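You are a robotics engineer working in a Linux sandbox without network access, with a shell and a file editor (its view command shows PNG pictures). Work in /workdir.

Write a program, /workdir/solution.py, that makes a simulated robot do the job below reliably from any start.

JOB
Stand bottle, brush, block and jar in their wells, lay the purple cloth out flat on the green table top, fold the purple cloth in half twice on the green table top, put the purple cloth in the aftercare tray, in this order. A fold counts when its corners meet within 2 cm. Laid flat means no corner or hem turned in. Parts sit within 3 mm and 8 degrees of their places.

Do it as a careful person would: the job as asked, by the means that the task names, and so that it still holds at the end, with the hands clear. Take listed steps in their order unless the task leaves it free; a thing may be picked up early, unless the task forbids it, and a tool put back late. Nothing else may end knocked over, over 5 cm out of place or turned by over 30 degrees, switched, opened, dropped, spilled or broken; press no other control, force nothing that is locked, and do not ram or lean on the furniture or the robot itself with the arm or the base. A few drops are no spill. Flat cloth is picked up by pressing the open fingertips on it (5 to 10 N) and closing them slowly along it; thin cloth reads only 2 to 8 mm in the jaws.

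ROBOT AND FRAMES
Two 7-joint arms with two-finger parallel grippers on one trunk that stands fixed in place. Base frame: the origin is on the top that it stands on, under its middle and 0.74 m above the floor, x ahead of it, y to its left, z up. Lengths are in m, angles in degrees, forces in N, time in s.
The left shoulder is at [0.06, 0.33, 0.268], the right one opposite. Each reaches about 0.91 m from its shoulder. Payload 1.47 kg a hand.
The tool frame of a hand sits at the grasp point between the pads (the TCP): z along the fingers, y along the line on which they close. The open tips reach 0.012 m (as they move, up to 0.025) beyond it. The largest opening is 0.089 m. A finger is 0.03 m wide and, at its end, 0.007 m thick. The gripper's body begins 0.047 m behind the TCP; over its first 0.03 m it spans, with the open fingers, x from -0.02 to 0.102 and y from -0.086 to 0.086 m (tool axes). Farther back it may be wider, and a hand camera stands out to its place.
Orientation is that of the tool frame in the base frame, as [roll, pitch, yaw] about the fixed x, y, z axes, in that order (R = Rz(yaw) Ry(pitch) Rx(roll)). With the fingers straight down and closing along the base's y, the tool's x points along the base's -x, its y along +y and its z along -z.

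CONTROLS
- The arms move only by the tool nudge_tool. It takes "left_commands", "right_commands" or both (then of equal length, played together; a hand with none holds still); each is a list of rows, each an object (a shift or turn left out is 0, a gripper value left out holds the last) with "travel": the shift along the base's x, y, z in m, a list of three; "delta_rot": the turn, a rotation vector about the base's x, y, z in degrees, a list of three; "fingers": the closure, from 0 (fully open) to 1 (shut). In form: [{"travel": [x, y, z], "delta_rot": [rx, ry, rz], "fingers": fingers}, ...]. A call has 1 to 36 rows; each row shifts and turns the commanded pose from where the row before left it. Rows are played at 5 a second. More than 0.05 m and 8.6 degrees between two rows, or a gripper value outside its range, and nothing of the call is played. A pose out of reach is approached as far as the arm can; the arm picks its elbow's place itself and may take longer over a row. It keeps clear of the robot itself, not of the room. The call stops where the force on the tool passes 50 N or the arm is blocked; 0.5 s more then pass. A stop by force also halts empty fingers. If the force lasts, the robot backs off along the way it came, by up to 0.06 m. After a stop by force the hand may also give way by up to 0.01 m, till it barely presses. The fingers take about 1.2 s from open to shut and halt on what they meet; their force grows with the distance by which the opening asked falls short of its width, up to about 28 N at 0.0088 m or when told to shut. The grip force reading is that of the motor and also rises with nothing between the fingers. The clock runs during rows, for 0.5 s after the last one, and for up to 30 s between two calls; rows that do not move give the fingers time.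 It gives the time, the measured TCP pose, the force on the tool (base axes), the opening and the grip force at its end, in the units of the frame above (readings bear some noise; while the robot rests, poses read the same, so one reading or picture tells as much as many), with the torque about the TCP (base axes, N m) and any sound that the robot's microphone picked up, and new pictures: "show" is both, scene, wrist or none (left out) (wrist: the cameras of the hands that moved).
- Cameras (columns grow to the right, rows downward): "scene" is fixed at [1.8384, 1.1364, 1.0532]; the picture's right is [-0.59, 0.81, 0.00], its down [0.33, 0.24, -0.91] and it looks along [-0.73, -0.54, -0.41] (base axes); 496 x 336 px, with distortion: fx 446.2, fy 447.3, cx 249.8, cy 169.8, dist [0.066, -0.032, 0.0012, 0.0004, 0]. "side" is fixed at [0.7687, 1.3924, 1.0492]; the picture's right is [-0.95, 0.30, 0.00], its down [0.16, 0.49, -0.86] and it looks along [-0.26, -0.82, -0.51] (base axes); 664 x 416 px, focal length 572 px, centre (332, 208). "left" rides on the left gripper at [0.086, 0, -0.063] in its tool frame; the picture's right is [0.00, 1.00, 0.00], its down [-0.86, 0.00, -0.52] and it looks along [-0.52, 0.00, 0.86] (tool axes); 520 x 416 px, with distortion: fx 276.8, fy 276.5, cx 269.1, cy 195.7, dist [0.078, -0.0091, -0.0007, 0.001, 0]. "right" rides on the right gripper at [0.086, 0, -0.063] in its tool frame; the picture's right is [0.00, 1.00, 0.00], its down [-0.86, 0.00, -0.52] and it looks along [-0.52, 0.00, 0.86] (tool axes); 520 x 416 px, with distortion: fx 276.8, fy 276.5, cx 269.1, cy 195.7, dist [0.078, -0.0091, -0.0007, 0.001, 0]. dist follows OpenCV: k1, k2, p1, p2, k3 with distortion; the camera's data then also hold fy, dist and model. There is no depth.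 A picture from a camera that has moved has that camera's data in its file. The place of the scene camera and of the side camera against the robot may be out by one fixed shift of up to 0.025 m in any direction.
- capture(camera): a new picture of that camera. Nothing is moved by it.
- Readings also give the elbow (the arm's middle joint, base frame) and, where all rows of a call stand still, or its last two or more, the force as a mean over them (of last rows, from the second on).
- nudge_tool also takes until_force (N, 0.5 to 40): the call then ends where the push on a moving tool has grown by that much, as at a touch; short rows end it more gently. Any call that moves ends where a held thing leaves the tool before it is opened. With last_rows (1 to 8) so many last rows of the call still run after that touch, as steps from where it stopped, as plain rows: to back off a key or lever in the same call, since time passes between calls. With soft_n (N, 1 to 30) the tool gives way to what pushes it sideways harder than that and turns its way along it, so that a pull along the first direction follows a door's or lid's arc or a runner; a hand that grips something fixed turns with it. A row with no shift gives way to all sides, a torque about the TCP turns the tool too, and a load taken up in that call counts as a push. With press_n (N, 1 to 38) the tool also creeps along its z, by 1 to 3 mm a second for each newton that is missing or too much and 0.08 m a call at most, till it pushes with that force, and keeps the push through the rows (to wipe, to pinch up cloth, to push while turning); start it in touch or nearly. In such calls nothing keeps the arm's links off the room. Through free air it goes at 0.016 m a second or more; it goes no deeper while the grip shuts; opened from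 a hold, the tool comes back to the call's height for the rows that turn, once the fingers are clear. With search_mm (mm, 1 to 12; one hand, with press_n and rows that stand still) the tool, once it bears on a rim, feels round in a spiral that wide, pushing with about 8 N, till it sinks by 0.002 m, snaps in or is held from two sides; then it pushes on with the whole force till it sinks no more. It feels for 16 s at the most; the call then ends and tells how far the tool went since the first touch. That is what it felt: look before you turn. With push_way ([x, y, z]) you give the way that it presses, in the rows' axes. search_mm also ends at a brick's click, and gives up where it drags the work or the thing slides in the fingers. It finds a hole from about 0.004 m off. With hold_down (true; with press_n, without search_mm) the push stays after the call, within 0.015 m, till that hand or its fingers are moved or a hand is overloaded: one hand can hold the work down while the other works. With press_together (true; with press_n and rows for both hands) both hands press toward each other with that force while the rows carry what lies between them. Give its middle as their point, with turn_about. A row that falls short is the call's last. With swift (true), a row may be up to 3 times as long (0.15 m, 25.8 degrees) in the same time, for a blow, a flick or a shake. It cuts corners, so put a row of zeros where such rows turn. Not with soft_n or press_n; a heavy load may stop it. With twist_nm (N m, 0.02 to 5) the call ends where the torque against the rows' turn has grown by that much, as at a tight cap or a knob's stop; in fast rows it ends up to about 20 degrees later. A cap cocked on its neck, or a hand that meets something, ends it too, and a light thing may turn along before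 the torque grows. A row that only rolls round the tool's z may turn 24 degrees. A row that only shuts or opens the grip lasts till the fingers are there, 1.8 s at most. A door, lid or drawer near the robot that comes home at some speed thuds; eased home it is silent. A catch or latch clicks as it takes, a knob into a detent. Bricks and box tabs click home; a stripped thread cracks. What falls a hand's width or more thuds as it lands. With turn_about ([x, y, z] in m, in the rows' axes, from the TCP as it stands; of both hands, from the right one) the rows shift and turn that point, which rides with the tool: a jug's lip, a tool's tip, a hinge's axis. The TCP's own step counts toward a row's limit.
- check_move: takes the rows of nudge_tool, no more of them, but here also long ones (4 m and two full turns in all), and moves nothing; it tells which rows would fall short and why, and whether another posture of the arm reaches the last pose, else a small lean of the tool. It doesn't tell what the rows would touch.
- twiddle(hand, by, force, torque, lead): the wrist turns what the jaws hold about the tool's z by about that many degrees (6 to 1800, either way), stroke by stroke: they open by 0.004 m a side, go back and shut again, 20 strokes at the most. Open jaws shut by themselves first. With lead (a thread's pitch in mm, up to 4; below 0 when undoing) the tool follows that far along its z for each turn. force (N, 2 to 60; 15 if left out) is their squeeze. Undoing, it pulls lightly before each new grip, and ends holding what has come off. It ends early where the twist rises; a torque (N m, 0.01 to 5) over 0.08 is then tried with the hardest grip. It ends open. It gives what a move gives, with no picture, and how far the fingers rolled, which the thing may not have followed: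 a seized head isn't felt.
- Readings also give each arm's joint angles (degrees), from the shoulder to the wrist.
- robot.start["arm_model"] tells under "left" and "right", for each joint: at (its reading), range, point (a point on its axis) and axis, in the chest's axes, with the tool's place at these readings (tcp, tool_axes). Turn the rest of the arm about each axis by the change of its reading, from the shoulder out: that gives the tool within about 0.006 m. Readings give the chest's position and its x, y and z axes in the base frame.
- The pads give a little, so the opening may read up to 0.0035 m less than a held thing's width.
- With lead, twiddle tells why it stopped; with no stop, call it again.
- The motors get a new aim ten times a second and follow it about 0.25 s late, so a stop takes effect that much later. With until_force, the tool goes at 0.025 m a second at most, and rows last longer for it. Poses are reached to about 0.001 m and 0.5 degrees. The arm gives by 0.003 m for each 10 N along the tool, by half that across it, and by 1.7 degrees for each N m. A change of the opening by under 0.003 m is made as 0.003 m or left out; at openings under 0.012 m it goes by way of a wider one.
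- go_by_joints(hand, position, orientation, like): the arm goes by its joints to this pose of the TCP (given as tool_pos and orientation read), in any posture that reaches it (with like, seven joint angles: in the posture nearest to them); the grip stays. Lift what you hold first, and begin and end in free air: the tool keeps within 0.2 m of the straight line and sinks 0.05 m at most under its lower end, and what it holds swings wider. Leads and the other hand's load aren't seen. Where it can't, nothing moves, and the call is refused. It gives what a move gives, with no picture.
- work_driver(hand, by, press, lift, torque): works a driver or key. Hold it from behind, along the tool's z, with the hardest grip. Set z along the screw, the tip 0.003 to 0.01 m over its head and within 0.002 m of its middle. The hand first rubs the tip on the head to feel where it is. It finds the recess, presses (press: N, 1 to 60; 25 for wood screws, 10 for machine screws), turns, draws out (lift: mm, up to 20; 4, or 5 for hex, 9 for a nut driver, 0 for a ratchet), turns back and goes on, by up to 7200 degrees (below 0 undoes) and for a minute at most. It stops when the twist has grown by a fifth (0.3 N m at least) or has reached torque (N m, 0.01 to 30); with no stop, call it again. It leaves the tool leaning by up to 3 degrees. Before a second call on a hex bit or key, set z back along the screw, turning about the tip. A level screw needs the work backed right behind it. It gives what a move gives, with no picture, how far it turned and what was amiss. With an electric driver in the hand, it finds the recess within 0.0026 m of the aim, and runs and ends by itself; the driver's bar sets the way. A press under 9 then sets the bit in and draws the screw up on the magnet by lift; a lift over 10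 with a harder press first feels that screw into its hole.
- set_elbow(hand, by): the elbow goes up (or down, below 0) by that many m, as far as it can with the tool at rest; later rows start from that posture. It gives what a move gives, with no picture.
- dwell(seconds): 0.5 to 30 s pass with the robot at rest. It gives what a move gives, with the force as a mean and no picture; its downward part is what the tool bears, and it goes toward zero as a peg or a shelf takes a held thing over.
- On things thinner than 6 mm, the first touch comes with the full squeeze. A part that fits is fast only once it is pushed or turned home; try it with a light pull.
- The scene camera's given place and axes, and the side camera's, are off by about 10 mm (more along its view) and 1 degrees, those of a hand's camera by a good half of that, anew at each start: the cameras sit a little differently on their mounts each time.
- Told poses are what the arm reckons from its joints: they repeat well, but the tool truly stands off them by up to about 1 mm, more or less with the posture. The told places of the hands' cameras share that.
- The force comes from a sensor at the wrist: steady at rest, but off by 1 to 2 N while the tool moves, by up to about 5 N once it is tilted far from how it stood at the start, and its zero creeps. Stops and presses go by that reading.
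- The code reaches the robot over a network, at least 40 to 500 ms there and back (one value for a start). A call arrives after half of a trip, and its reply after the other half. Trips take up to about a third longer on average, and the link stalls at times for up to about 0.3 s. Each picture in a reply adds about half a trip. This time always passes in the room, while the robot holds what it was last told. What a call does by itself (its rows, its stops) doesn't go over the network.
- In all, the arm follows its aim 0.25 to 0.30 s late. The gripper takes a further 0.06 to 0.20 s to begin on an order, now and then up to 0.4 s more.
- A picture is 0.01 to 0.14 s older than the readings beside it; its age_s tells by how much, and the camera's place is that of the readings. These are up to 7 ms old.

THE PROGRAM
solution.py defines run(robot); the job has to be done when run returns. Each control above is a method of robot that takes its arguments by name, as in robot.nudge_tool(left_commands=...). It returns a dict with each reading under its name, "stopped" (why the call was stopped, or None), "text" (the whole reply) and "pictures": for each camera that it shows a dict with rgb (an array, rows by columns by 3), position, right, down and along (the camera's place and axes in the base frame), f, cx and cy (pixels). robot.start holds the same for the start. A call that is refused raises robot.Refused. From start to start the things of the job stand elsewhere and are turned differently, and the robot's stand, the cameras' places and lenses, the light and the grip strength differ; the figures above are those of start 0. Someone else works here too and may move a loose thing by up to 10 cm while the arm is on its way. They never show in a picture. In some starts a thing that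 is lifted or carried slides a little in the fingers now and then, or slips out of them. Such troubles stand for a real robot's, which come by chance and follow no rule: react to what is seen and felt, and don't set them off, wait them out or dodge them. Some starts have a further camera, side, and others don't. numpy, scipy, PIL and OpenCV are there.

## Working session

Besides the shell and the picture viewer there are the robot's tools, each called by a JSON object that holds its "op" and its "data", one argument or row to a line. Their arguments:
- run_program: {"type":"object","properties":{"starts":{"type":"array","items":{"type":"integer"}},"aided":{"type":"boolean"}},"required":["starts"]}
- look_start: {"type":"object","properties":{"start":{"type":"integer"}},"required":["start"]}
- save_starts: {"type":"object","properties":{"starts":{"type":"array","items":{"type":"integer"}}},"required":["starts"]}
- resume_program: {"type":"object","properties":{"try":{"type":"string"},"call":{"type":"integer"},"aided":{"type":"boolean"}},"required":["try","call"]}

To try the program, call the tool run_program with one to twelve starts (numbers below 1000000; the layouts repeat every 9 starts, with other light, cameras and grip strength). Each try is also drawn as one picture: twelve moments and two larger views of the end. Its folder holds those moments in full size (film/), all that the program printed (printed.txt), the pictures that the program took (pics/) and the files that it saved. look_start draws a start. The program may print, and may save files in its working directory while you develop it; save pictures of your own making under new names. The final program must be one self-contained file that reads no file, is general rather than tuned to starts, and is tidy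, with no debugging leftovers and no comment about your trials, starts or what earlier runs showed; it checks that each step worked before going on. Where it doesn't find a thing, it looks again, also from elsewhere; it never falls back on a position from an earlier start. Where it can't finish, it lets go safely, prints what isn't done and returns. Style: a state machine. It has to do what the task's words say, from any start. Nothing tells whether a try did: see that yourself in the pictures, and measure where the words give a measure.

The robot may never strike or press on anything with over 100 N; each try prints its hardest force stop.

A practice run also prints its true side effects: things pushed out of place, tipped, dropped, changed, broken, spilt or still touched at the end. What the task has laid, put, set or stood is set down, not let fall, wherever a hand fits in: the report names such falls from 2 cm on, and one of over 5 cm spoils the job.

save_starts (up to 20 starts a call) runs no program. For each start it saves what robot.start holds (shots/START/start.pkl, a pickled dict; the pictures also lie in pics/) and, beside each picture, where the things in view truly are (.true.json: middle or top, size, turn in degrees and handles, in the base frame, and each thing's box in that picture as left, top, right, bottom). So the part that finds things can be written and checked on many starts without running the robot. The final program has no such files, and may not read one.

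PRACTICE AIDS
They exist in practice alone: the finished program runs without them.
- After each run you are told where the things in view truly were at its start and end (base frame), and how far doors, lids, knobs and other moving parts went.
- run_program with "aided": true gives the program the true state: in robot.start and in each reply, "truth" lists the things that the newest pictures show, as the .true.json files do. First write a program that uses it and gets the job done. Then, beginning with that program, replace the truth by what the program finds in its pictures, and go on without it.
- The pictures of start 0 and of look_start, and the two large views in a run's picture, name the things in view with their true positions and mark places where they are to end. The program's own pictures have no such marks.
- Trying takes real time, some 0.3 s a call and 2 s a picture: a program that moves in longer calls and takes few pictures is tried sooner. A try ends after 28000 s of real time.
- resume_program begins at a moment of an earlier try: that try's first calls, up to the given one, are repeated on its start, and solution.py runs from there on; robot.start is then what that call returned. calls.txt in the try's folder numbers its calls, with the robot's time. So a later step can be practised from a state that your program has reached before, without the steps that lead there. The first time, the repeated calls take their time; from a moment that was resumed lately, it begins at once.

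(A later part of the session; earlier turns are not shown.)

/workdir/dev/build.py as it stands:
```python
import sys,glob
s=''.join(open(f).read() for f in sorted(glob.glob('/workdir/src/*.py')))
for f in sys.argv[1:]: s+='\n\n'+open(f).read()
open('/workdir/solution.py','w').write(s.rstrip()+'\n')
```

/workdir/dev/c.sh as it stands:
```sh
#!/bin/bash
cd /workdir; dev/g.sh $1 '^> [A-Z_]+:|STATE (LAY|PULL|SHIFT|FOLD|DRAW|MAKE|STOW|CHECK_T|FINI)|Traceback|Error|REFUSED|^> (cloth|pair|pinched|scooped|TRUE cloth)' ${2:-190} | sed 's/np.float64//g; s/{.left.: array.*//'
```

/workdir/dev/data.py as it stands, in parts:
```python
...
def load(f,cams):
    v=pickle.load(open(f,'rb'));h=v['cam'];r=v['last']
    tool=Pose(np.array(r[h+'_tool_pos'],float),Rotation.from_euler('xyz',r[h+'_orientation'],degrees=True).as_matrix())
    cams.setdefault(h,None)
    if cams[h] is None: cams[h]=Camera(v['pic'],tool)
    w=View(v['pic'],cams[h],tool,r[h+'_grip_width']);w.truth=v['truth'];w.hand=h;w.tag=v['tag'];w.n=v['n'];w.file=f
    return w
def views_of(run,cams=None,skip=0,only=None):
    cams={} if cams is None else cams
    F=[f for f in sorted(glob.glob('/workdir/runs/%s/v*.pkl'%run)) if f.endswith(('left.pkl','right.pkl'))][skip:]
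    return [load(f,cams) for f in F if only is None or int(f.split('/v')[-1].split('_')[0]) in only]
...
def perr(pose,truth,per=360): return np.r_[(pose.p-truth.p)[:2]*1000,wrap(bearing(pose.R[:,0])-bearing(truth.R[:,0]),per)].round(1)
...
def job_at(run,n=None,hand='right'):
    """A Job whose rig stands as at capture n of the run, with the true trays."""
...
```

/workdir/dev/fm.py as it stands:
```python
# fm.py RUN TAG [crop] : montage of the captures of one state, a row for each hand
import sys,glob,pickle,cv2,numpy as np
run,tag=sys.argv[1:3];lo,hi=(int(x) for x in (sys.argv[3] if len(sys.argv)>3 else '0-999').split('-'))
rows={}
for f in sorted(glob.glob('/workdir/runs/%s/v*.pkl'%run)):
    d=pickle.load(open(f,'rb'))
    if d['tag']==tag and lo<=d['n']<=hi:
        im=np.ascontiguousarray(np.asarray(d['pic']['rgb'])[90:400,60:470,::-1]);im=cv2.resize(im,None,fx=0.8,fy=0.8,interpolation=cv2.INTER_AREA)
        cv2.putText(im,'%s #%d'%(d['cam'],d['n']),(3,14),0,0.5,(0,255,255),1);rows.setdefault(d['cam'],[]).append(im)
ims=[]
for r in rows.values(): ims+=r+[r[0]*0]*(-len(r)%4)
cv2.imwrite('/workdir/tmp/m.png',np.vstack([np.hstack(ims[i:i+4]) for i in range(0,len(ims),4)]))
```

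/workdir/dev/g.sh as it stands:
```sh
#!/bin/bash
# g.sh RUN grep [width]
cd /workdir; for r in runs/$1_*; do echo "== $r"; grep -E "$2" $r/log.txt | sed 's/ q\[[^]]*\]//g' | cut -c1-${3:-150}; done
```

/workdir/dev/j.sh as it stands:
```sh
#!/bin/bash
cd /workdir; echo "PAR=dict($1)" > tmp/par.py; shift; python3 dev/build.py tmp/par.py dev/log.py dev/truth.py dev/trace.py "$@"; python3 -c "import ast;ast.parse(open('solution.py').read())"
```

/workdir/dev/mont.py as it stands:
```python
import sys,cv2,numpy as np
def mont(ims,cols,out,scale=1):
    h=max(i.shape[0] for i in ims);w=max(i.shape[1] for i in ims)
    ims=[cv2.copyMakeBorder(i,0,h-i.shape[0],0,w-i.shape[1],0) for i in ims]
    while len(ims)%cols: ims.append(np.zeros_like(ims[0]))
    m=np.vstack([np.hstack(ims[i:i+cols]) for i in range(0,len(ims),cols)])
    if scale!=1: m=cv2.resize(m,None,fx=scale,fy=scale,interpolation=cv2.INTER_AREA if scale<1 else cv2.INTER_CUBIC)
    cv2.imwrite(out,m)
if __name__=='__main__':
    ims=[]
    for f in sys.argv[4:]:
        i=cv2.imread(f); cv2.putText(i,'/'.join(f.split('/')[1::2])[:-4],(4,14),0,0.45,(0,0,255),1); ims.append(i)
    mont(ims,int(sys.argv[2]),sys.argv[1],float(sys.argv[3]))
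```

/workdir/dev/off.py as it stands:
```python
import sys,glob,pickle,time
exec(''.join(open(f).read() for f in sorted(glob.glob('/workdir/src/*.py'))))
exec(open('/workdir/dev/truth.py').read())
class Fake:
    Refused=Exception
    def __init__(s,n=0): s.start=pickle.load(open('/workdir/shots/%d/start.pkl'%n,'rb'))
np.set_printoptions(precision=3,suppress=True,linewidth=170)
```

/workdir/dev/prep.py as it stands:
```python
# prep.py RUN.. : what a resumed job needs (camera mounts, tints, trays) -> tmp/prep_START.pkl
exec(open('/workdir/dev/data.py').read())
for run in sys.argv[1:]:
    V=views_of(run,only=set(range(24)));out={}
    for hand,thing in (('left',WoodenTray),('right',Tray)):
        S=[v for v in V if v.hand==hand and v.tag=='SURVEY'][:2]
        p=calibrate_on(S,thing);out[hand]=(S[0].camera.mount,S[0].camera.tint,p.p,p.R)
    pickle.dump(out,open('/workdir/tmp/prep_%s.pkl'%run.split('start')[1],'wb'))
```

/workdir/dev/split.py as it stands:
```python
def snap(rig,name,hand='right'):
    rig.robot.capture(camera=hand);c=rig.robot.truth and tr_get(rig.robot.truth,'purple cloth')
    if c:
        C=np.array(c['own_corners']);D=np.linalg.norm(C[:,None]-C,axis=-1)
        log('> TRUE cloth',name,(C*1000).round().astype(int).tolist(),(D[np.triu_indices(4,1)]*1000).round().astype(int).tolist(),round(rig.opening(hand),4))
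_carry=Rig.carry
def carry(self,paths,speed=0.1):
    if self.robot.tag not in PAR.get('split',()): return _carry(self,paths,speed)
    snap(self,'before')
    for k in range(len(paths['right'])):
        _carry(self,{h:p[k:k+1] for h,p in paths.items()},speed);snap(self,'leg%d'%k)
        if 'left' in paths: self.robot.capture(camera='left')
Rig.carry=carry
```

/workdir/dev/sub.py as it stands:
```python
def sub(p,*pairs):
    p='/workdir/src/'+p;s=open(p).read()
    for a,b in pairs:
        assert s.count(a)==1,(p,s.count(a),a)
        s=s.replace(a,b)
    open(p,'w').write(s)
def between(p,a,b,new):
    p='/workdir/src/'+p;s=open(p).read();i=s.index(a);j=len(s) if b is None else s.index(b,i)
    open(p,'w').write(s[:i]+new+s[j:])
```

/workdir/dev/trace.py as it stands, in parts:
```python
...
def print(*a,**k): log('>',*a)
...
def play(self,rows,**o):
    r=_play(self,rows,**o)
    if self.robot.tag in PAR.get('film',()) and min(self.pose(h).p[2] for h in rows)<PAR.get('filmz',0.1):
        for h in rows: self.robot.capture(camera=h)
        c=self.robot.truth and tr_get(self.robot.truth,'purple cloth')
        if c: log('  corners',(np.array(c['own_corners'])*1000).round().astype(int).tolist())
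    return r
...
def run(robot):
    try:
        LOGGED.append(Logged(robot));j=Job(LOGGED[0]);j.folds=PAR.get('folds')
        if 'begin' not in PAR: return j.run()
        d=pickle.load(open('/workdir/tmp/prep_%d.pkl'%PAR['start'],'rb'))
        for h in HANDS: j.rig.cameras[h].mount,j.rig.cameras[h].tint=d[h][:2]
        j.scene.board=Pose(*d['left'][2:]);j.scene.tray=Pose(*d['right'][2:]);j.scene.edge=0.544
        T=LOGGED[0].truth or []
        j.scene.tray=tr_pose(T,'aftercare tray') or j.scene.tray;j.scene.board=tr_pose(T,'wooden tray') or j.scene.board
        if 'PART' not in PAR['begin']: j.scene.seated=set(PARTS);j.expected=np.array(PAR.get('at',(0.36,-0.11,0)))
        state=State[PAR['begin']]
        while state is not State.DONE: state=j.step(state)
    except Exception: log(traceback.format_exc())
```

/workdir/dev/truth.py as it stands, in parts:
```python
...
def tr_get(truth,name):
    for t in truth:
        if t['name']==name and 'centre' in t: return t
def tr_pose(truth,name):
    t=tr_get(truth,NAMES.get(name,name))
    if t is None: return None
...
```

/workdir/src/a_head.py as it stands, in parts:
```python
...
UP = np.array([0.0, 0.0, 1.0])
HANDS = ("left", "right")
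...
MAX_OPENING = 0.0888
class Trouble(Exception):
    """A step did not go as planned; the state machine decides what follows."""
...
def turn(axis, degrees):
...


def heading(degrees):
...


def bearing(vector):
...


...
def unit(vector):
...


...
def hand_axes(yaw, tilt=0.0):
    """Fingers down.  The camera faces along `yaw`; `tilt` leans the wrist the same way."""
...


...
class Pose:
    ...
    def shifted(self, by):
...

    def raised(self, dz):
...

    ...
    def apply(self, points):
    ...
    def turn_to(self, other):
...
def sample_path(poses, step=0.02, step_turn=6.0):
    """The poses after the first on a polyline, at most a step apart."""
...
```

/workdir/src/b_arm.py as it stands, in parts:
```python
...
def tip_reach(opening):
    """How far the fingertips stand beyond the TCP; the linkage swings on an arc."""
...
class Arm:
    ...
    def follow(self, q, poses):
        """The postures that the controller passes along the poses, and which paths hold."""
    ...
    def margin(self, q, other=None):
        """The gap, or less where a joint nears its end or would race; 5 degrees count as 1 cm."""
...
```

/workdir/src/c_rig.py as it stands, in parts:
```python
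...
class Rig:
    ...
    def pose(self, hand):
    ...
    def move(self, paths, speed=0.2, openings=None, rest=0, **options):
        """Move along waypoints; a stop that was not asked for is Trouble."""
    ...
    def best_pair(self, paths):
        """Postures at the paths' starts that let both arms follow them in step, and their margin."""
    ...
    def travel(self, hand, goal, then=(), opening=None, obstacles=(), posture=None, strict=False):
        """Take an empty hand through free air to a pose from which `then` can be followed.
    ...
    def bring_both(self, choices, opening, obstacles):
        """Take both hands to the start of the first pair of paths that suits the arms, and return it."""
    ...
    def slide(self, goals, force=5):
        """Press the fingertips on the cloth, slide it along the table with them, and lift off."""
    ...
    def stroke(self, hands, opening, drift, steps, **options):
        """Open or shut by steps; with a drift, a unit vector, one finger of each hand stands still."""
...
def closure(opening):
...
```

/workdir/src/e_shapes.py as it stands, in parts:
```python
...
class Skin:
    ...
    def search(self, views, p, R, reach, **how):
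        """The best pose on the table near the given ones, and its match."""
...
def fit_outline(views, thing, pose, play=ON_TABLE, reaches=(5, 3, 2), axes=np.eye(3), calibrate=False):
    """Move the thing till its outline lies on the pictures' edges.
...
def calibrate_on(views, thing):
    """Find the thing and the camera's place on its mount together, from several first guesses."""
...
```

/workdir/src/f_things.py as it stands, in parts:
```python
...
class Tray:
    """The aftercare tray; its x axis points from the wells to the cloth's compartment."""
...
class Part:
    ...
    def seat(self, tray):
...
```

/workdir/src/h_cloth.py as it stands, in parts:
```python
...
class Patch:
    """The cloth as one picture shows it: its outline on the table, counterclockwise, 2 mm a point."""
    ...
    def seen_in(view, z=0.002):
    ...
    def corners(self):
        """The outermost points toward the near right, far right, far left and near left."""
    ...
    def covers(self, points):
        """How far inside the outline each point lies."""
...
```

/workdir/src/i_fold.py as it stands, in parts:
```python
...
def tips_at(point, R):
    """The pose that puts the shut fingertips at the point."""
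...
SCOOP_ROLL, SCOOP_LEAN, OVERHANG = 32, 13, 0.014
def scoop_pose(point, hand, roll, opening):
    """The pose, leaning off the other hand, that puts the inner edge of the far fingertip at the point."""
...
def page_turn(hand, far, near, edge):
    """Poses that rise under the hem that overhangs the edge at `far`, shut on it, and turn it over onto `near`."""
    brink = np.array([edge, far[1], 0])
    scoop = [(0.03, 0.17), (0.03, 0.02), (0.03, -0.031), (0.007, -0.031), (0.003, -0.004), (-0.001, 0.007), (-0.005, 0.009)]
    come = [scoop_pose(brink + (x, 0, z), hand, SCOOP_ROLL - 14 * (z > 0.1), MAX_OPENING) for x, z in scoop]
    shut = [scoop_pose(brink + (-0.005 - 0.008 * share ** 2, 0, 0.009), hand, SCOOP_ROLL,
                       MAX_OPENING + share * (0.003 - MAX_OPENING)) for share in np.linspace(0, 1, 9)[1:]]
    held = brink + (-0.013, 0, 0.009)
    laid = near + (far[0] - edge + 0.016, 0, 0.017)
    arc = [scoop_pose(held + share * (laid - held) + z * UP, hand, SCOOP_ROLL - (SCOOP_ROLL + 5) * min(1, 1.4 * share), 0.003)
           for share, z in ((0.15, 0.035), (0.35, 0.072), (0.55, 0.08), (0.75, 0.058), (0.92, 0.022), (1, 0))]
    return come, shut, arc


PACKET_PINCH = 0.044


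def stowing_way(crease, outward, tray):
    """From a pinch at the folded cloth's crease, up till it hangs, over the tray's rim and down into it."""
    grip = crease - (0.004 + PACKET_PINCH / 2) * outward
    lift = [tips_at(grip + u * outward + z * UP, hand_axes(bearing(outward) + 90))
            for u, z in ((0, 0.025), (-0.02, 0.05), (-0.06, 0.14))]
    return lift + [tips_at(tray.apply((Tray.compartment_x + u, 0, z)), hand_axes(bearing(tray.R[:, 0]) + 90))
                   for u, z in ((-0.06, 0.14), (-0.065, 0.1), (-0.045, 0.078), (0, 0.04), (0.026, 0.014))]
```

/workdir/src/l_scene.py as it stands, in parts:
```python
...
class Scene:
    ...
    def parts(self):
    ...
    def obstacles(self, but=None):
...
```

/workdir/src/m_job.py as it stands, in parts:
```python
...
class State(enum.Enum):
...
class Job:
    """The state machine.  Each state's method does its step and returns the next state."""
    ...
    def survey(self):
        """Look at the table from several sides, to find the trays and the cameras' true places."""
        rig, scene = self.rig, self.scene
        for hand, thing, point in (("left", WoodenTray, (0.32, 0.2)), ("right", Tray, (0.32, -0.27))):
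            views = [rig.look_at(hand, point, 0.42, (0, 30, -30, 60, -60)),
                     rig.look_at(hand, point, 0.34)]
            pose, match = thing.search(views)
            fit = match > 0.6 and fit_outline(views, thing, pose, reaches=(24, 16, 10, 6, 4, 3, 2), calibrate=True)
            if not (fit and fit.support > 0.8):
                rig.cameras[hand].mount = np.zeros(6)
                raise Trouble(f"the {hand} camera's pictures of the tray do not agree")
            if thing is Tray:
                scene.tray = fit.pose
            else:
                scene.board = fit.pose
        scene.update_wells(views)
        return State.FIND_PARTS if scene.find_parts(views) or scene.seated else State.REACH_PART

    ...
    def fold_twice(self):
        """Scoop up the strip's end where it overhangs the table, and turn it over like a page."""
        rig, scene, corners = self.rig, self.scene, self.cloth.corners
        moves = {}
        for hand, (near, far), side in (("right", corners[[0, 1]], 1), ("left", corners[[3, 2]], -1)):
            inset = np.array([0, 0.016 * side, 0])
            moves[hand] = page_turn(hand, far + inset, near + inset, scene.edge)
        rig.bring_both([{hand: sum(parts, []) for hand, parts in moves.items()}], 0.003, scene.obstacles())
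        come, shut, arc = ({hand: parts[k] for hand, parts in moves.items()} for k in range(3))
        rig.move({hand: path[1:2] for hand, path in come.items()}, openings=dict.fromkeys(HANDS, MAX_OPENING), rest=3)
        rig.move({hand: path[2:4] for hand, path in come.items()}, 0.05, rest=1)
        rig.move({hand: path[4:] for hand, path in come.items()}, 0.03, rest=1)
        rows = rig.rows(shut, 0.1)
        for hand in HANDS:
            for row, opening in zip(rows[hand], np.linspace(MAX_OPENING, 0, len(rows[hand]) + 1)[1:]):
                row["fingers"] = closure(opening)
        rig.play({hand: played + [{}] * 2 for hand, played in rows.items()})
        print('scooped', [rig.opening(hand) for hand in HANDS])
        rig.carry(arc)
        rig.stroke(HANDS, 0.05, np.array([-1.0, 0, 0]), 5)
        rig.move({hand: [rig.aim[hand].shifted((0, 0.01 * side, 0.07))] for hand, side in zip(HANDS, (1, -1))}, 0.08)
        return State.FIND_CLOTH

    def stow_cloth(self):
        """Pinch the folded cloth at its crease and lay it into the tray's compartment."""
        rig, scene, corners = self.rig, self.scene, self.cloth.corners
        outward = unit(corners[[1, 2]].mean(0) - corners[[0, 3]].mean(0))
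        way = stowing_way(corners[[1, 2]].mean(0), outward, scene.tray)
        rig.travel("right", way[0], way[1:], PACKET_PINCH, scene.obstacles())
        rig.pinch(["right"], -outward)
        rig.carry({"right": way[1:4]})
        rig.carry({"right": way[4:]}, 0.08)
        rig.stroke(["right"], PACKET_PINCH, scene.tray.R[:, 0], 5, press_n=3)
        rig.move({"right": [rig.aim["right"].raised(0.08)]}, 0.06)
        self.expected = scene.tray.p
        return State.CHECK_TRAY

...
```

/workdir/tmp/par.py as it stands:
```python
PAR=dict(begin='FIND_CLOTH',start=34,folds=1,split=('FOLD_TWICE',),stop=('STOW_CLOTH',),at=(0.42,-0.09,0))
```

View /workdir/tmp/m.png

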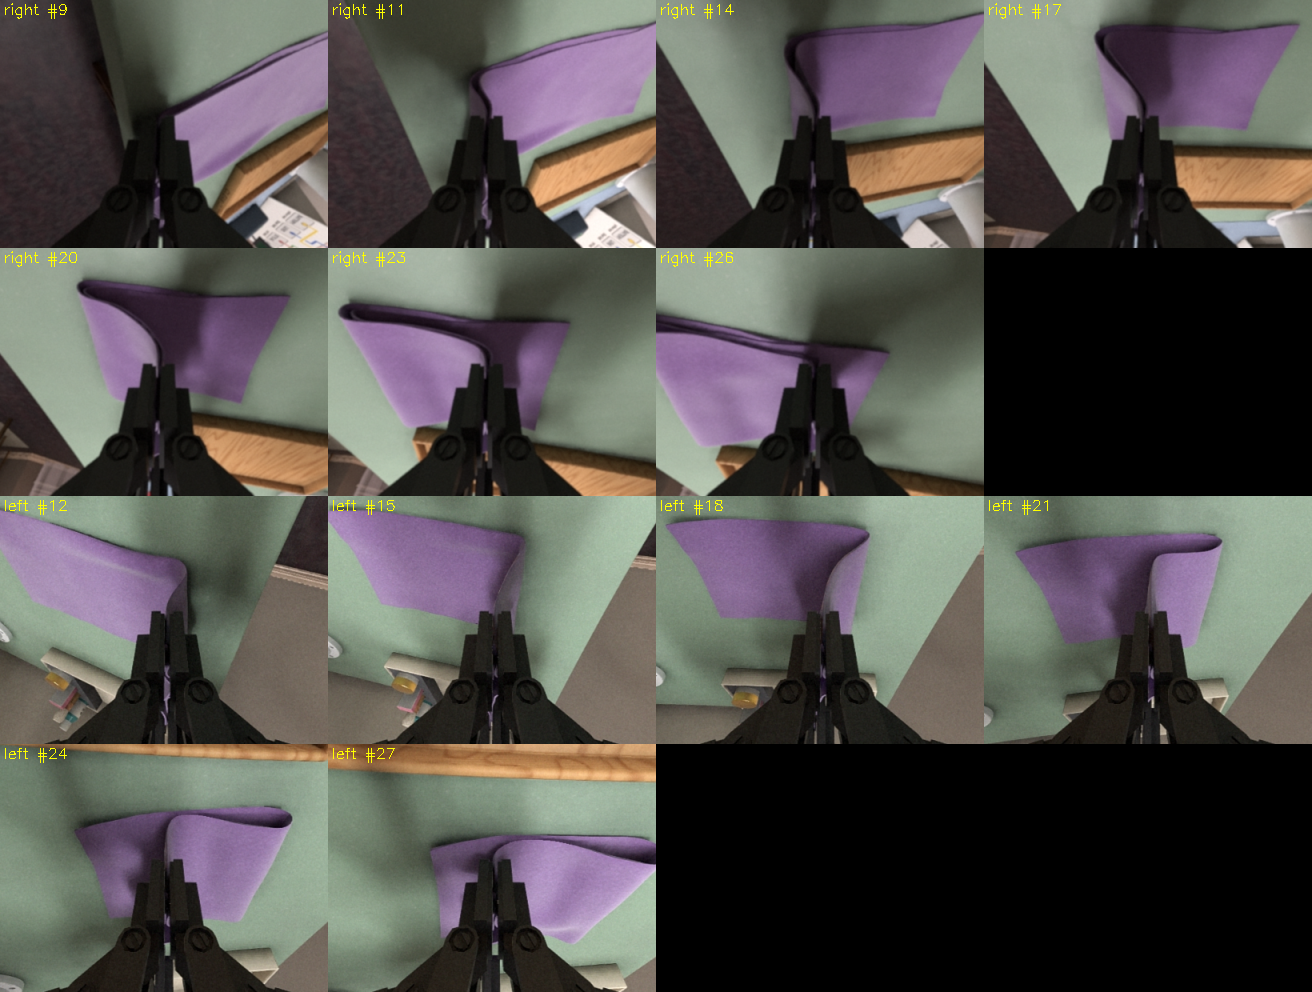

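```bash
cd /workdir && cat > tmp/s4.py <<'E'
exec(open('/workdir/dev/data.py').read())
def sharp(c,a=4,b=22):
    ring=c.outline;out=[]
    for p in c.corners:
        i=np.linalg.norm(ring-p,axis=1).argmin();L=[]
        for s in (-1,1):
            P=ring[(i+s*np.arange(a,b))%len(ring),:2];n=np.linalg.svd(P-P.mean(0))[2][1];L.append((n,n@P.mean(0)))
        out.append(np.r_[np.linalg.solve([l[0] for l in L],[l[1] for l in L]),0])
    return np.array(out)
E0=[];E1=[]
for run in ('062_start34','062_start28','062_start29','059_start21','058_start21','058_start19','058_start26'):
    try: d=pickle.load(open('tmp/prep_%s.pkl'%run.split('start')[1],'rb'))
    except: continue
    for f in sorted(glob.glob('runs/%s/v*right.pkl'%run)):
        r=pickle.load(open(f,'rb'))
        if r['tag']!='FIND_CLOTH': continue
        t=tr_get(r['truth'],'purple cloth')
        if not t: continue
        C=np.array(t['own_corners'])
        if C[:,2].min()<-0.01 or not (t['lies_open']>0.95 or 0.48<t['lies_open']<0.56): continue
        cams={};v=load(f,cams);cams['right'].mount,cams['right'].tint=d['right'][:2];v=load(f,cams);c=Patch.seen_in(v)
        if not c.whole: continue
        S=sharp(c);K=c.corners
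        idx=range(4) if t['lies_open']>0.95 else (0,1)
        def err(K): 
            o=[]
            for k in idx:
                near=C[np.linalg.norm(C[:,:2]-K[k,:2],axis=1)<0.02][:,:2]
                if not len(near): o.append((99,99));continue
                ref=np.array([near[:,0].min() if k in (0,3) else near[:,0].max(),near[:,1].min() if k<2 else near[:,1].max()])
                o.append(((K[k,:2]-ref)*1000).round().astype(int).tolist())
            return o
        print(run,v.n,t['lies_open'],'ext',err(K),'line',err(S),(c.covers(S)*1000).round(1))
E
python3 tmp/s4.py
```

```text
062_start34 144 1.0 ext [[4, 2], [1, 0], [1, -4], [4, -3]] line [[3, -1], [2, -3], [1, -3], [2, -1]] [-3.3 -3.7 -1.  -3. ]
062_start34 168 0.53 ext [[5, 2], [3, -2]] line [[5, 0], [5, -6]] [-1.6 -4.1 -2.6 -3.9]
062_start28 147 1.0 ext [[-1, 2], [-5, 1], [-2, -4], [1, -2]] line [[-2, -1], [-3, -2], [-3, -2], [-1, 0]] [-3.1 -2.6 -1.1 -2.4]
062_start28 168 0.53 ext [[-2, 2], [-3, -2]] line [[-2, -1], [0, -5]] [-2.6 -4.1 -4.7 -3.4]
062_start29 145 1.0 ext [[3, 0], [-3, 1], [-1, -4], (99, 99)] line [[1, -2], [-1, -2], [-1, -1], (99, 99)] [-2.8 -3.5 -1.8 -0.4]
062_start29 180 1.0 ext [[2, 2], [-1, 1], [-1, -4], (99, 99)] line [[1, -1], [0, -3], [-1, -2], (99, 99)] [-3.3 -3.7 -1.6  0.1]
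062_start29 221 1.0 ext [[3, 1], [-2, 1], [-2, -3], (99, 99)] line [[1, -2], [0, -3], [-1, -2], (99, 99)] [-3.4 -3.8 -2.  -0.5]
059_start21 62 1.0 ext [[0, 3], [-4, 2], [-3, -1], [-1, -1]] line [[-1, 0], [-2, 0], [-2, 2], [-2, 0]] [-3.5 -3.4 -3.3 -1.4]
059_start21 83 0.53 ext [[1, 2], [-2, 1]] line [[-2, 1], [0, -2]] [-2.7 -3.4 -3.8 -3. ]
058_start26 121 0.98 ext [[2, 5], [-1, 4], [-1, -1], [3, 0]] line [[2, 2], [1, -2], [-3, 1], [1, 3]] [-2.5 -6.2 -0.7 -4.3]
058_start26 137 0.97 ext [[1, 6], [-2, 4], [-1, 0], [4, 1]] line [[2, 3], [-1, -1], [-2, 3], [2, 3]] [-1.5 -4.8 -2.  -3.6]
058_start26 139 0.97 ext [[4, 4], [-1, 5], [-2, 0], [4, 0]] line [[2, 3], [-1, -1], [-2, 2], [2, 3]] [-1.9 -5.  -2.2 -3.5]
```

```bash
cd /workdir && cat > tmp/e.py <<'E'
exec(open('/workdir/dev/sub.py').read())
between('i_fold.py','    held = brink + (-0.013',None,'''    held = brink + (-0.013, 0, 0.009)
    laid = near + (far[0] - edge + 0.016, 0, 0.017)
    arc = [scoop_pose(held + share * (laid - held) + z * UP, hand, SCOOP_ROLL - (SCOOP_ROLL + 5) * min(1, 1.4 * share), 0.003)
           for share, z in ((0.15, 0.035), (0.35, 0.072), (0.55, 0.083), (0.79, 0.074), (0.9, 0.045), (0.968, 0.018), (1, 0))]
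    return come, shut, arc, [arc[-1].shifted((-0.024, 0, z)) for z in (0, 0.07, 0.12)]


PACKET_PINCH, PACKET_BITE = 0.04, 0.028


def stowing_way(right, left, tray):
    """From a pinch at the folded cloth's crease, between those corners, round to face the tray and over its rim."""
    def crease_at(point, angle, roll=0):
        return tips_at(point, turn(heading(angle + 90), roll) @ hand_axes(angle + 90))

    def compartment(y, z):
        return tray.apply((Tray.compartment_x, y, z))

    start, end = bearing(left - right) - 90, bearing(tray.R[:, 0]) - 90
    crease, outward = (right + left) / 2, heading(start)
    middle = crease - 0.07 * outward
    pinch = [crease_at(crease + (PACKET_PINCH / 2 - PACKET_BITE) * outward + 0.03 * UP, start, 6),
             crease_at(middle + 0.047 * outward + 0.02 * UP, start)]
    pivot = [crease_at(middle + share ** 2 * (compartment(0.24, 0) - middle) + 0.05 * heading(angle)
                       + 0.03 * np.sin(np.pi * share) * outward + 0.02 * UP, angle)
             for share in (0.25, 0.5, 0.75, 1) for angle in [start + share * (end - start)]]
    over = [crease_at(compartment(y, z), end) for y, z in ((0.13, 0.045), (0.03, 0.05), (-0.03, 0.035), (-0.053, 0.013))]
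    return pinch + pivot + over + [over[-1].raised(0.1)]
''')
between('m_job.py','        moves = {}\n','        rig.move({hand: path[1:2] for hand, path in come','''        moves = {hand: page_turn(hand, far + (0, 0.019 * side, 0), near + (0, 0.012 * side, 0), scene.edge)
                 for hand, (near, far), side in (("right", corners[[0, 1]], 1), ("left", corners[[3, 2]], -1))}
        rig.bring_both([{hand: sum(parts, []) for hand, parts in moves.items()}], 0.003, scene.obstacles())
        come, shut, arc, away = ({hand: parts[k] for hand, parts in moves.items()} for k in range(4))
''')
sub('m_job.py',("""        rig.move({hand: [rig.aim[hand].shifted((0, 0.01 * side, 0.07))] for hand, side in zip(HANDS, (1, -1))}, 0.08)
""","""        rig.move({hand: path[1:] for hand, path in away.items()}, 0.08)
"""))
between('m_job.py','        outward = unit(corners[[1, 2]]','        self.expected = scene.tray.p','''        way = stowing_way(corners[1], corners[2], scene.tray)
        rig.travel("right", way[0], way[1:], PACKET_PINCH, scene.obstacles())
        rig.pinch(["right"], unit(np.cross(UP, corners[2] - corners[1])))
        rig.carry({"right": way[1:-1]}, 0.06)
        rig.stroke(["right"], 0.02, -scene.tray.R[:, 1], 3)
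        rig.move({"right": [rig.aim["right"].raised(0.1)]}, 0.06)
''')
between('m_job.py','            pose, match = thing.search(views)','            if thing is Tray:','''            pose = calibrate_on(views, thing)
            if not pose:
                raise Trouble(f"the {hand} camera's pictures of the tray do not agree")
''')
sub('m_job.py',("scene.tray = fit.pose","scene.tray = pose"),("scene.board = fit.pose","scene.board = pose"))
E
python3 tmp/e.py; dev/j.sh "begin='FIND_CLOTH',start=34,folds=1,at=(0.42,-0.09,0)"
```

```text
(no output)
```

{"op": "resume_program", "data": {
  "try": "062_start34",
  "call": 168,
  "aided": true
}}

```text
start 34: the program ran to its end; ended at 415 s after 29 calls; force stops 0; side effects: none; picture: runs/066_start34/film.png
truly, at the start (base frame, m): aftercare tray middle [0.372, -0.402, 0.014], turned 93.0 degrees; chain wash bottle middle [0.273, -0.257, 0.04], turned 66.0 degrees; chain brush middle [0.23, -0.166, 0.038], turned 57.0 degrees; buffing block middle [0.356, -0.131, 0.03], turned 54.0 degrees; polish jar middle [0.493, -0.118, 0.021], turned 116.0 degrees; purple cloth middle [0.341, 0.233, 0.011], its own corners [[0.443, 0.186, 0.003], [0.467, 0.328, 0.003], [0.196, 0.299, 0.001], [0.204, 0.145, 0.007]], 61% lying open; green table top top [0.185, -0.072, 0.0], turned -90.0 degrees; aftercare tray top [0.404, -0.4, 0.004], turned -87.0 degrees; wooden tray middle [0.262, 0.129, 0.009], turned 84.0 degrees
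truly, at the end (base frame, m): aftercare tray middle [0.373, -0.405, 0.014], turned 92.0 degrees; chain wash bottle middle [0.283, -0.476, 0.044], turned 66.0 degrees; chain brush middle [0.281, -0.434, 0.042], turned 12.0 degrees; buffing block middle [0.28, -0.396, 0.034], turned 92.0 degrees; polish jar middle [0.279, -0.347, 0.025], turned 116.0 degrees; purple cloth middle [0.404, -0.408, 0.008], its own corners [[0.331, -0.345, 0.007], [0.34, -0.339, 0.009], [0.338, -0.353, 0.01], [0.334, -0.346, 0.005]], 26% lying open; green table top top [0.185, -0.072, 0.0], turned -90.0 degrees; aftercare tray top [0.405, -0.404, 0.004], turned -88.0 degrees; wooden tray middle [0.262, 0.129, 0.009], turned 84.0 degrees; battery pack middle [0.27, 0.468, 0.025], turned 90.0 degrees; red lead middle [0.385, 0.538, 0.003]; yellow lead middle [0.465, 0.538, 0.003]; lens stand middle [0.269, 0.57, 0.055], turned 90.0 degrees
```

```bash
cd /workdir; dev/c.sh 066 170 | tail -14; dev/j.sh "begin='FIND_CLOTH',start=28,folds=1,at=(0.42,-0.09,0)"
```

```text
== runs/066_start34
> cloth [[0.2834, -0.1604], [0.559, -0.1659], [0.5657, -0.024], [0.2836, -0.026]] [0.2756 0.1421 0.2821 0.1344] 0.501 0.0189
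> TRUE cloth [[279, -162, 3], [556, -163, 1], [558, -159, -3], [284, -159, 1]] dist [277, 279, 6, 6, 272, 274] {'lies_open': 0.53}
STATE FOLD_TWICE 345.4 n 2
> pair 0.010326914857982372 
> scooped [0.0028, 0.0028]
> cloth [[0.2733, -0.1511], [0.4104, -0.176], [0.4264, -0.0361], [0.2905, -0.0149]] [0.1394 0.1408 0.1376 0.1373] 0.255 -0.1212
> TRUE cloth [[275, -160, 3], [269, -150, 5], [277, -152, 7], [279, -156, 1]] dist [12, 9, 6, 8, 12, 7] {'lies_open': 0.27}
STATE STOW_CLOTH 381.8 n 15
> pinched [0.0044]
STATE CHECK_TRAY 408.0 n 25
> cloth [[0.3425, -0.482], [0.4716, -0.4745], [0.4704, -0.3391], [0.3368, -0.3463]] [0.1293 0.1354 0.1337 0.1358] 0.236
> TRUE cloth [[331, -345, 7], [340, -339, 9], [338, -353, 10], [334, -346, 5]] dist [11, 11, 4, 14, 10, 9] {'lies_open': 0.26}
STATE FINISH 414.6 n 27
```

{"op": "resume_program", "data": {
  "try": "062_start28",
  "call": 168,
  "aided": true
}}

```text
start 28: the program ran to its end; ended at 443 s after 33 calls; force stops 0; side effects: none; picture: runs/067_start28/film.png
truly, at the start (base frame, m): aftercare tray middle [0.288, -0.376, 0.014], turned 89.0 degrees; chain wash bottle middle [0.164, -0.109, 0.04], turned 126.0 degrees; chain brush middle [0.238, -0.128, 0.038], turned 94.0 degrees; buffing block middle [0.415, -0.167, 0.03], turned 61.0 degrees; polish jar middle [0.486, -0.286, 0.021], turned 66.0 degrees; purple cloth middle [0.341, 0.232, 0.012], its own corners [[0.458, 0.135, 0.026], [0.464, 0.327, 0.003], [0.195, 0.302, 0.001], [0.205, 0.142, 0.007]], 63% lying open; green table top top [0.185, -0.072, 0.0], turned -90.0 degrees; aftercare tray top [0.32, -0.376, 0.004], turned -91.0 degrees; wooden tray middle [0.299, 0.153, 0.009], turned 81.0 degrees
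truly, at the end (base frame, m): aftercare tray middle [0.287, -0.376, 0.014], turned 89.0 degrees; chain wash bottle middle [0.194, -0.442, 0.044], turned 126.0 degrees; chain brush middle [0.195, -0.4, 0.042], turned 74.0 degrees; buffing block middle [0.196, -0.362, 0.034], turned 89.0 degrees; polish jar middle [0.196, -0.313, 0.025], turned 66.0 degrees; purple cloth middle [0.32, -0.374, 0.008], its own corners [[0.25, -0.303, 0.008], [0.263, -0.294, 0.01], [0.256, -0.32, 0.012], [0.259, -0.305, 0.005]], 27% lying open; green table top top [0.185, -0.072, 0.0], turned -90.0 degrees; aftercare tray top [0.319, -0.376, 0.004], turned -91.0 degrees; wooden tray middle [0.312, 0.134, 0.009], turned 80.0 degrees; battery pack middle [0.27, 0.468, 0.025], turned 90.0 degrees; red lead middle [0.385, 0.538, 0.003]; yellow lead middle [0.465, 0.538, 0.003]; lens stand middle [0.269, 0.57, 0.055], turned 90.0 degrees
```

```bash
cd /workdir; dev/c.sh 067 170 | tail -14
```

```text
== runs/067_start28
> cloth [[0.2768, -0.1524], [0.554, -0.1568], [0.5652, -0.0147], [0.2806, -0.0161]] [0.2772 0.1425 0.2846 0.1364] 0.506 0.0232
> TRUE cloth [[278, -153, 4], [556, -154, 0], [557, -151, -4], [282, -149, 1]] dist [278, 279, 6, 5, 274, 275] {'lies_open': 0.53}
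STATE FOLD_TWICE 369.6 n 2
> pair 0.008848087384595499 
> scooped [0.0028, 0.0028]
> cloth [[0.2608, -0.1464], [0.4048, -0.1648], [0.4103, -0.024], [0.2701, -0.0155]] [0.1451 0.1409 0.1405 0.1312] 0.259 -0.1335
> TRUE cloth [[275, -157, 3], [259, -147, 2], [272, -151, 8], [276, -149, 1]] dist [19, 8, 8, 15, 17, 8] {'lies_open': 0.27}
STATE STOW_CLOTH 406.9 n 15
> pinched [0.0099]
STATE CHECK_TRAY 433.5 n 25
> cloth [[0.2454, -0.443], [0.3834, -0.4477], [0.3844, -0.3079], [0.2629, -0.2955]] [0.138  0.1397 0.1222 0.1485] 0.251
> TRUE cloth [[250, -303, 8], [263, -294, 10], [256, -320, 12], [259, -305, 5]] dist [16, 18, 10, 27, 13, 17] {'lies_open': 0.27}
STATE FINISH 442.7 n 31
```

```bash
cd /workdir && cat > tmp/x.py <<'E'
def one_scoop(point,roll,opening):
    R=turn((0,1,0),roll)@hand_axes(90)
    outward=R[:,1]*np.sign(R[0,1])
    return Pose(point-(tip_reach(opening)+0.0015)*R[:,2]-opening/2*outward,R)
def stow_cloth(self):
    rig, scene, corners = self.rig, self.scene, self.cloth.corners
    crease=corners[[1,2]].mean(0);b=bearing(corners[2]-corners[1])-90
    if crease[0]<scene.edge:
        a=tips_at(crease-0.035*heading(b)+0.03*UP,hand_axes(b+180))
        goal=tips_at(np.array([scene.edge+0.016-0.035,crease[1]-0.03,0]),hand_axes(180))
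        rig.travel('right',a,[goal],MAX_OPENING,scene.obstacles())
        rig.slide({'right':goal},3);snap(rig,'slid')
        self.expected=goal.p
        return State.FIND_CLOTH
    brink=np.array([scene.edge,crease[1],0])
    scoop = [(0.03, 0.17), (0.03, 0.02), (0.03, -0.031), (0.007, -0.031), (0.003, -0.004), (-0.001, 0.007), (-0.005, 0.009)]
    come=[one_scoop(brink+(x,0,z),32-14*(z>0.1),MAX_OPENING) for x,z in scoop]
    shut=[one_scoop(brink+(-0.005-0.008*s**2,0,0.009),32,MAX_OPENING+s*(0.005-MAX_OPENING)) for s in np.linspace(0,1,9)[1:]]
    def P(p,yaw,roll=0): return tips_at(p,turn(heading(yaw+90),roll)@hand_axes(yaw+90))
    tray=scene.tray;tb=bearing(tray.R[:,0]);c=lambda v,z: tray.apply((Tray.compartment_x,v,z))
    C0=brink-(0.06,0,0);C1=c(0.2,0);Z=0.02
    pivot=[P(C0+s*(C1-C0)+0.05*heading(s*(tb-90))+0.02*np.sin(np.pi*s)*heading(0)+Z*UP,s*(tb-90),32*(1-s)) for s in (0.25,0.5,0.75,1)]
    way=[*pivot]+[P(c(y,z),tb-90) for y,z in ((0.13, 0.045), (0.03, 0.05), (-0.03, 0.035), (-0.048, 0.013))]
    rig.travel('right',come[0],come[1:]+shut+way,MAX_OPENING,scene.obstacles())
    rig.move({'right':come[1:2]});rig.move({'right':come[2:4]},0.05,rest=1);rig.move({'right':come[4:]},0.03,rest=1);snap(rig,'under')
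    rows=rig.rows({'right':shut},0.1)['right']
    for row,o in zip(rows,np.linspace(MAX_OPENING,0,len(rows)+1)[1:]): row['fingers']=closure(o)
    rig.play({'right':rows+[{}]*2});snap(rig,'shut')
    for k,(a,z) in enumerate(((0,1),(1,2),(2,4),(4,6),(6,8))):
        rig.move({'right':way[a:z]},0.06,rest=2);snap(rig,'leg%d'%k)
    rig.stroke(['right'],0.022,-tray.R[:,1],3);snap(rig,'open')
    rig.move({'right':[rig.aim['right'].raised(0.08)]},0.06)
    return State.CHECK_TRAY
Job.stow_cloth=stow_cloth
E
dev/j.sh "begin='FIND_CLOTH',start=34,folds=2" dev/split.py tmp/x.py
```

```text
(no output)
```

{"op": "resume_program", "data": {
  "try": "062_start34",
  "call": 180,
  "aided": true
}}

```text
start 34: the program ran to its end; ended at 440 s after 38 calls; force stops 0; side effects: none; picture: runs/068_start34/film.png
truly, at the start (base frame, m): aftercare tray middle [0.372, -0.402, 0.014], turned 93.0 degrees; chain wash bottle middle [0.273, -0.257, 0.04], turned 66.0 degrees; chain brush middle [0.23, -0.166, 0.038], turned 57.0 degrees; buffing block middle [0.356, -0.131, 0.03], turned 54.0 degrees; polish jar middle [0.493, -0.118, 0.021], turned 116.0 degrees; purple cloth middle [0.341, 0.233, 0.011], its own corners [[0.443, 0.186, 0.003], [0.467, 0.328, 0.003], [0.196, 0.299, 0.001], [0.204, 0.145, 0.007]], 61% lying open; green table top top [0.185, -0.072, 0.0], turned -90.0 degrees; aftercare tray top [0.404, -0.4, 0.004], turned -87.0 degrees; wooden tray middle [0.262, 0.129, 0.009], turned 84.0 degrees
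truly, at the end (base frame, m): aftercare tray middle [0.373, -0.405, 0.014], turned 92.0 degrees; chain wash bottle middle [0.283, -0.476, 0.044], turned 66.0 degrees; chain brush middle [0.281, -0.434, 0.042], turned 12.0 degrees; buffing block middle [0.28, -0.396, 0.034], turned 92.0 degrees; polish jar middle [0.279, -0.347, 0.025], turned 116.0 degrees; purple cloth middle [0.41, -0.403, 0.008], its own corners [[0.34, -0.333, 0.006], [0.347, -0.331, 0.009], [0.344, -0.35, 0.011], [0.348, -0.333, 0.005]], 27% lying open; green table top top [0.185, -0.072, 0.0], turned -90.0 degrees; aftercare tray top [0.405, -0.404, 0.004], turned -88.0 degrees; wooden tray middle [0.262, 0.129, 0.009], turned 84.0 degrees; battery pack middle [0.27, 0.468, 0.025], turned 90.0 degrees; red lead middle [0.385, 0.538, 0.003]; yellow lead middle [0.465, 0.538, 0.003]; lens stand middle [0.269, 0.57, 0.055], turned 90.0 degrees
```

```bash
cd /workdir; dev/g.sh 068 '^>|STOP|Error' 170 | tail -18; python3 dev/fm.py 068_start34 STOW_CLOTH
```

```text
> edge 0.0 0 0.544
> cloth [[0.2768, -0.1617], [0.4081, -0.1756], [0.4195, -0.0348], [0.2877, -0.0204]] [0.132  0.1412 0.1326 0.1417] 0.251 -0.1221
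> TRUE cloth [[271, -164, 2], [270, -155, 5], [281, -156, 9], [272, -155, 1]] dist [10, 15, 9, 12, 4, 12] {'lies_open': 0.27}
  #4 387s nudge {'until_force': 2.0999999999999996} r p[0.3789, -0.1025, 0.0178] F[0.0, -0.4, 0.9] w0.0888 STOP stopped in row 10 (right hand): the force on the tool chan
> TRUE cloth slid [[423, -206, 2], [421, -198, 5], [432, -197, 8], [423, -197, 1]] [9, 14, 9, 11, 5, 11] 0.0888
> edge 0.9411764705882353 51 0.547748433475141
> cloth [[0.4276, -0.2058], [0.5645, -0.2082], [0.5644, -0.0656], [0.4309, -0.0623]] [0.1369 0.1425 0.1335 0.1435] 0.258 0.0206
> TRUE cloth [[423, -206, 2], [421, -198, 5], [432, -197, 8], [423, -197, 1]] dist [9, 14, 9, 11, 5, 11] {'lies_open': 0.27}
> TRUE cloth under [[423, -206, 2], [420, -198, 5], [432, -198, 8], [422, -197, 1]] [9, 13, 9, 12, 5, 12] 0.0888
> TRUE cloth shut [[420, -207, 2], [418, -198, 5], [430, -197, 9], [419, -198, 1]] [10, 16, 9, 13, 4, 14] 0.0108
> TRUE cloth leg0 [[400, -197, 2], [401, -188, 5], [412, -192, 8], [403, -188, 1]] [10, 14, 10, 12, 4, 12] 0.0108
> TRUE cloth leg1 [[376, -175, 2], [380, -168, 5], [389, -176, 8], [382, -169, 1]] [9, 14, 9, 12, 5, 12] 0.0104
> TRUE cloth leg2 [[356, -133, 2], [365, -132, 5], [360, -146, 8], [365, -134, 1]] [10, 15, 9, 15, 4, 15] 0.0092
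> TRUE cloth leg3 [[338, -268, 2], [346, -266, 4], [343, -280, 16], [347, -268, 1]] [8, 19, 9, 19, 4, 20] 0.0092
> TRUE cloth leg4 [[340, -334, 6], [347, -332, 9], [344, -350, 11], [348, -333, 5]] [8, 17, 8, 18, 4, 18] 0.0092
> TRUE cloth open [[340, -333, 6], [347, -331, 9], [344, -350, 11], [348, -333, 5]] [8, 18, 8, 19, 5, 18] 0.022
> cloth [[0.3428, -0.4749], [0.4723, -0.4734], [0.4715, -0.336], [0.3459, -0.3355]] [0.1296 0.1375 0.1256 0.1395] 0.229
> TRUE cloth [[340, -333, 6], [347, -331, 9], [344, -350, 11], [348, -333, 5]] dist [8, 18, 8, 19, 5, 18] {'lies_open': 0.27}
```

```bash
cd /workdir && cat > tmp/s5.py <<'E'
exec(open('/workdir/dev/data.py').read())
import json
for n in sorted(glob.glob('shots/*/pics/*scene*.true.json'))[:12]:
    T=json.load(open(n));T=T if isinstance(T,list) else T.get('things',T)
    print(n.split('/')[1],[ (t.get('top') or t.get('centre'),t.get('size')) for t in T if 'table' in t['name']],end='; ')
print()
for run in ('062_start34','062_start28','062_start29'):
    F=sorted(glob.glob('runs/%s/v*right.pkl'%run));S=[]
    for f in F:
        c={};v=load(f,c);S.append(c['right'].seat)
    D=np.array([np.r_[(s.p-S[0].p)*1000,S[0].turn_to(s)] for s in S]);print(run,D.mean(0),D.std(0))
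    V=views_of(run);R=[v for v in V if v.hand=='right'];Sv=[v for v in R if v.tag=='SURVEY'][:2]
    p=calibrate_on(Sv,Tray);print(' tray err',perr(p,tr_pose(Sv[0].truth,'aftercare tray')),Sv[0].camera.mount,[round(bearing(v.tool.R[:,0])) for v in Sv])
    for v in R:
        if v.tag=='FIND_CLOTH':
            fit=fit_outline([v],TableEdge,Pose(np.array([0.544,-0.13,0]),np.eye(3)),(0.01,0,0,0,0,0),(16,8,4,2));print('  ',v.n,round(fit.pose.p[0],4),end='')
    print()
print(pickle.load(open(F[3],'rb'))['pic']['right'],pickle.load(open(F[3],'rb'))['last']['right_orientation'])
E
python3 tmp/s5.py
```

```text
0 [([0.185, -0.072, 0.0], [0.895, 0.71])]; 1 [([0.185, -0.072, 0.0], [0.895, 0.71])]; 10 [([0.185, -0.072, 0.0], [0.895, 0.71])]; 11 [([0.185, -0.073, 0.0], [0.895, 0.71])]; 12 [([0.185, -0.073, 0.0], [0.895, 0.71])]; 13 [([0.185, -0.072, 0.0], [0.895, 0.71])]; 14 [([0.185, -0.072, 0.0], [0.895, 0.71])]; 15 [([0.185, -0.072, 0.0], [0.895, 0.71])]; 16 [([0.185, -0.072, 0.0], [0.895, 0.71])]; 17 [([0.185, -0.073, 0.0], [0.895, 0.71])]; 2 [([0.185, -0.073, 0.0], [0.895, 0.71])]; 3 [([0.185, -0.073, 0.0], [0.895, 0.71])]; 
062_start34 [ 0.404  0.391  0.018 -0.172  0.164 -0.038] [0.465 0.434 0.167 0.066 0.082 0.035]
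 tray err [ 0.6  0.1 -0.2] [ 0.004 -0.001 -0.006  0.281  0.383 -0.452] [-150, 0]
   107 0.5453   123 0.5453   125 0.5451   144 0.5447   166 0.5448   168 0.5451   180 0.5451
062_start28 [-1.061  0.673  0.095 -0.096 -0.056 -0.031] [0.38  0.405 0.183 0.042 0.053 0.042]
 tray err [-1.1  0.5  0.1] [ 0.001 -0.003 -0.007 -0.451  0.059 -0.029] [-150, 0]
   103 0.5442   127 0.5442   129 0.545   143 0.5447   145 0.5447   147 0.5443   168 0.5439   191 0.544   195 0.544   197 0.544   199 0.544   201 0.544   203 0.544   205 0.544
062_start29 [ 0.521  0.689  0.266 -0.021  0.001 -0.022] [0.589 0.394 0.235 0.031 0.035 0.035]
 tray err [-0.1  0.6  0.2] [-0.002 -0.002 -0.003 -0.703 -0.158  0.22 ] [180, 0]
   101 0.5433   119 0.5432   121 0.5434   135 0.5441   137 0.5438   139 0.5439   141 0.5438   143 0.5439   145 0.5442   163 0.544   165 0.5437   180 0.5443   201 0.5439   203 0.5444   221 0.5443
[ 1.    -0.03  -0.007] [-179.6, 14.8, 88.4]
```

```bash
cd /workdir && python3 - <<'E'
exec(open('/workdir/dev/sub.py').read())
s=open('dev/prep.py').read().replace("p.p,p.R)","p.p,p.R,S[0].camera.seat.p,S[0].camera.seat.R)");open('dev/prep.py','w').write(s)
s=open('dev/trace.py').read().replace("=d[h][:2]\n","=d[h][:2];j.rig.cameras[h].seat=Pose(*d[h][4:])\n").replace("[2:])","[2:4])");open('dev/trace.py','w').write(s)
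between('m_job.py','        moves = {hand: page_turn','        rig.bring_both([{hand: sum','''        along = unit(corners[1] + corners[2] - corners[0] - corners[3])
        length = (corners[1] - corners[0]) @ along * along
        moves = {hand: page_turn(hand, near + length + (0, 0.014 * side, 0), near + (0, 0.009 * side, 0), scene.edge)
                 for hand, near, side in (("right", corners[0], 1), ("left", corners[3], -1))}
''')
E
python3 dev/prep.py 062_start34 062_start28 062_start29 062_start32 058_start21 058_start19 058_start26 058_start27
cat > tmp/s6.py <<'E'
exec(open('/workdir/dev/data.py').read())
j=job_at('062_start28',168);rig=j.rig
for y0 in (-0.19,-0.16,-0.13):
  for name,aw in (('none',[(0,0)]),('straight',[(0,0),(0,0.07),(0,0.12)]),('out',[(0,0),(0,0.03),(0.08,0.1)]),('out2',[(0,0),(0.005,0.035),(0.1,0.07),(0.12,0.13)])):
    P={}
    for hand,y,side in (('right',y0,1),('left',y0+0.137,-1)):
        near=np.array([0.281,y,0]);c,s,a,_=page_turn(hand,near+(0.277,0.014*side,0),near+(0,0.009*side,0),0.544)
        P[hand]=c+s+a+[a[-1].shifted((x-0.024,0,z)) for x,z in aw]
    q,m=rig.best_pair(P)
    print(y0,name,round(m,4),[round(rig.arms[h].margin(rig.arms[h].follow(q[h][None],sample_path(P[h]))[0]).min(),4) for h in HANDS],q['right'].round(),q['left'].round())
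E
python3 tmp/s6.py
```

```text
-0.19 none 0.0189 [np.float64(0.0232), np.float64(0.0189)] [ 61.  35. -66.  95.  43.  92.  79.] [-121.  -46.  134.   67.   49.   93.  107.]
-0.19 straight -0.0075 [np.float64(0.0228), np.float64(-0.0075)] [ 24.  19. -16.  97.  21.  81.  94.] [ 18.  39.  22.  70.   7.  79. 126.]
-0.19 out 0.015 [np.float64(0.0219), np.float64(0.015)] [-22.  23.  38.  98.   4.  78. 106.] [-121.  -46.  134.   67.   49.   93.  107.]
-0.19 out2 0.0154 [np.float64(0.0232), np.float64(0.0154)] [-22.  23.  38.  98.   4.  78. 106.] [-121.  -46.  134.   67.   49.   93.  107.]
-0.16 none 0.0246 [np.float64(0.0263), np.float64(0.0246)] [ 62.  36. -65.  93.  44.  92.  82.] [-118.  -45.  127.   73.   51.   93.  102.]
-0.16 straight 0.0083 [np.float64(0.0165), np.float64(0.0083)] [21. 20. -9. 96. 20. 80. 98.] [-118.  -45.  127.   73.   51.   93.  102.]
-0.16 out 0.0191 [np.float64(0.0191), np.float64(0.0205)] [-19.  24.  39.  97.   3.  77. 110.] [-118.  -45.  127.   73.   51.   94.  102.]
-0.16 out2 0.0188 [np.float64(0.0188), np.float64(0.0213)] [-19.  24.  39.  97.   3.  77. 110.] [-118.  -45.  127.   73.   51.   94.  102.]
-0.13 none 0.0233 [np.float64(0.0233), np.float64(0.0257)] [ 63.  36. -62.  92.  44.  92.  85.] [-116.  -44.  122.   78.   52.   94.   98.]
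-0.13 straight 0.015 [np.float64(0.015), np.float64(0.0158)] [ 21.  21.  -5.  94.  20.  79. 101.] [ 26.  31.   2.  81.  19.  79. 114.]
-0.13 out 0.0233 [np.float64(0.0233), np.float64(0.0234)] [ -2.  23.  22.  94.  10.  77. 108.] [-116.  -44.  122.   78.   52.   94.   98.]
-0.13 out2 0.0233 [np.float64(0.0233), np.float64(0.024)] [ -2.  23.  22.  94.  10.  77. 108.] [-116.  -44.  122.   78.   52.   94.   98.]
```

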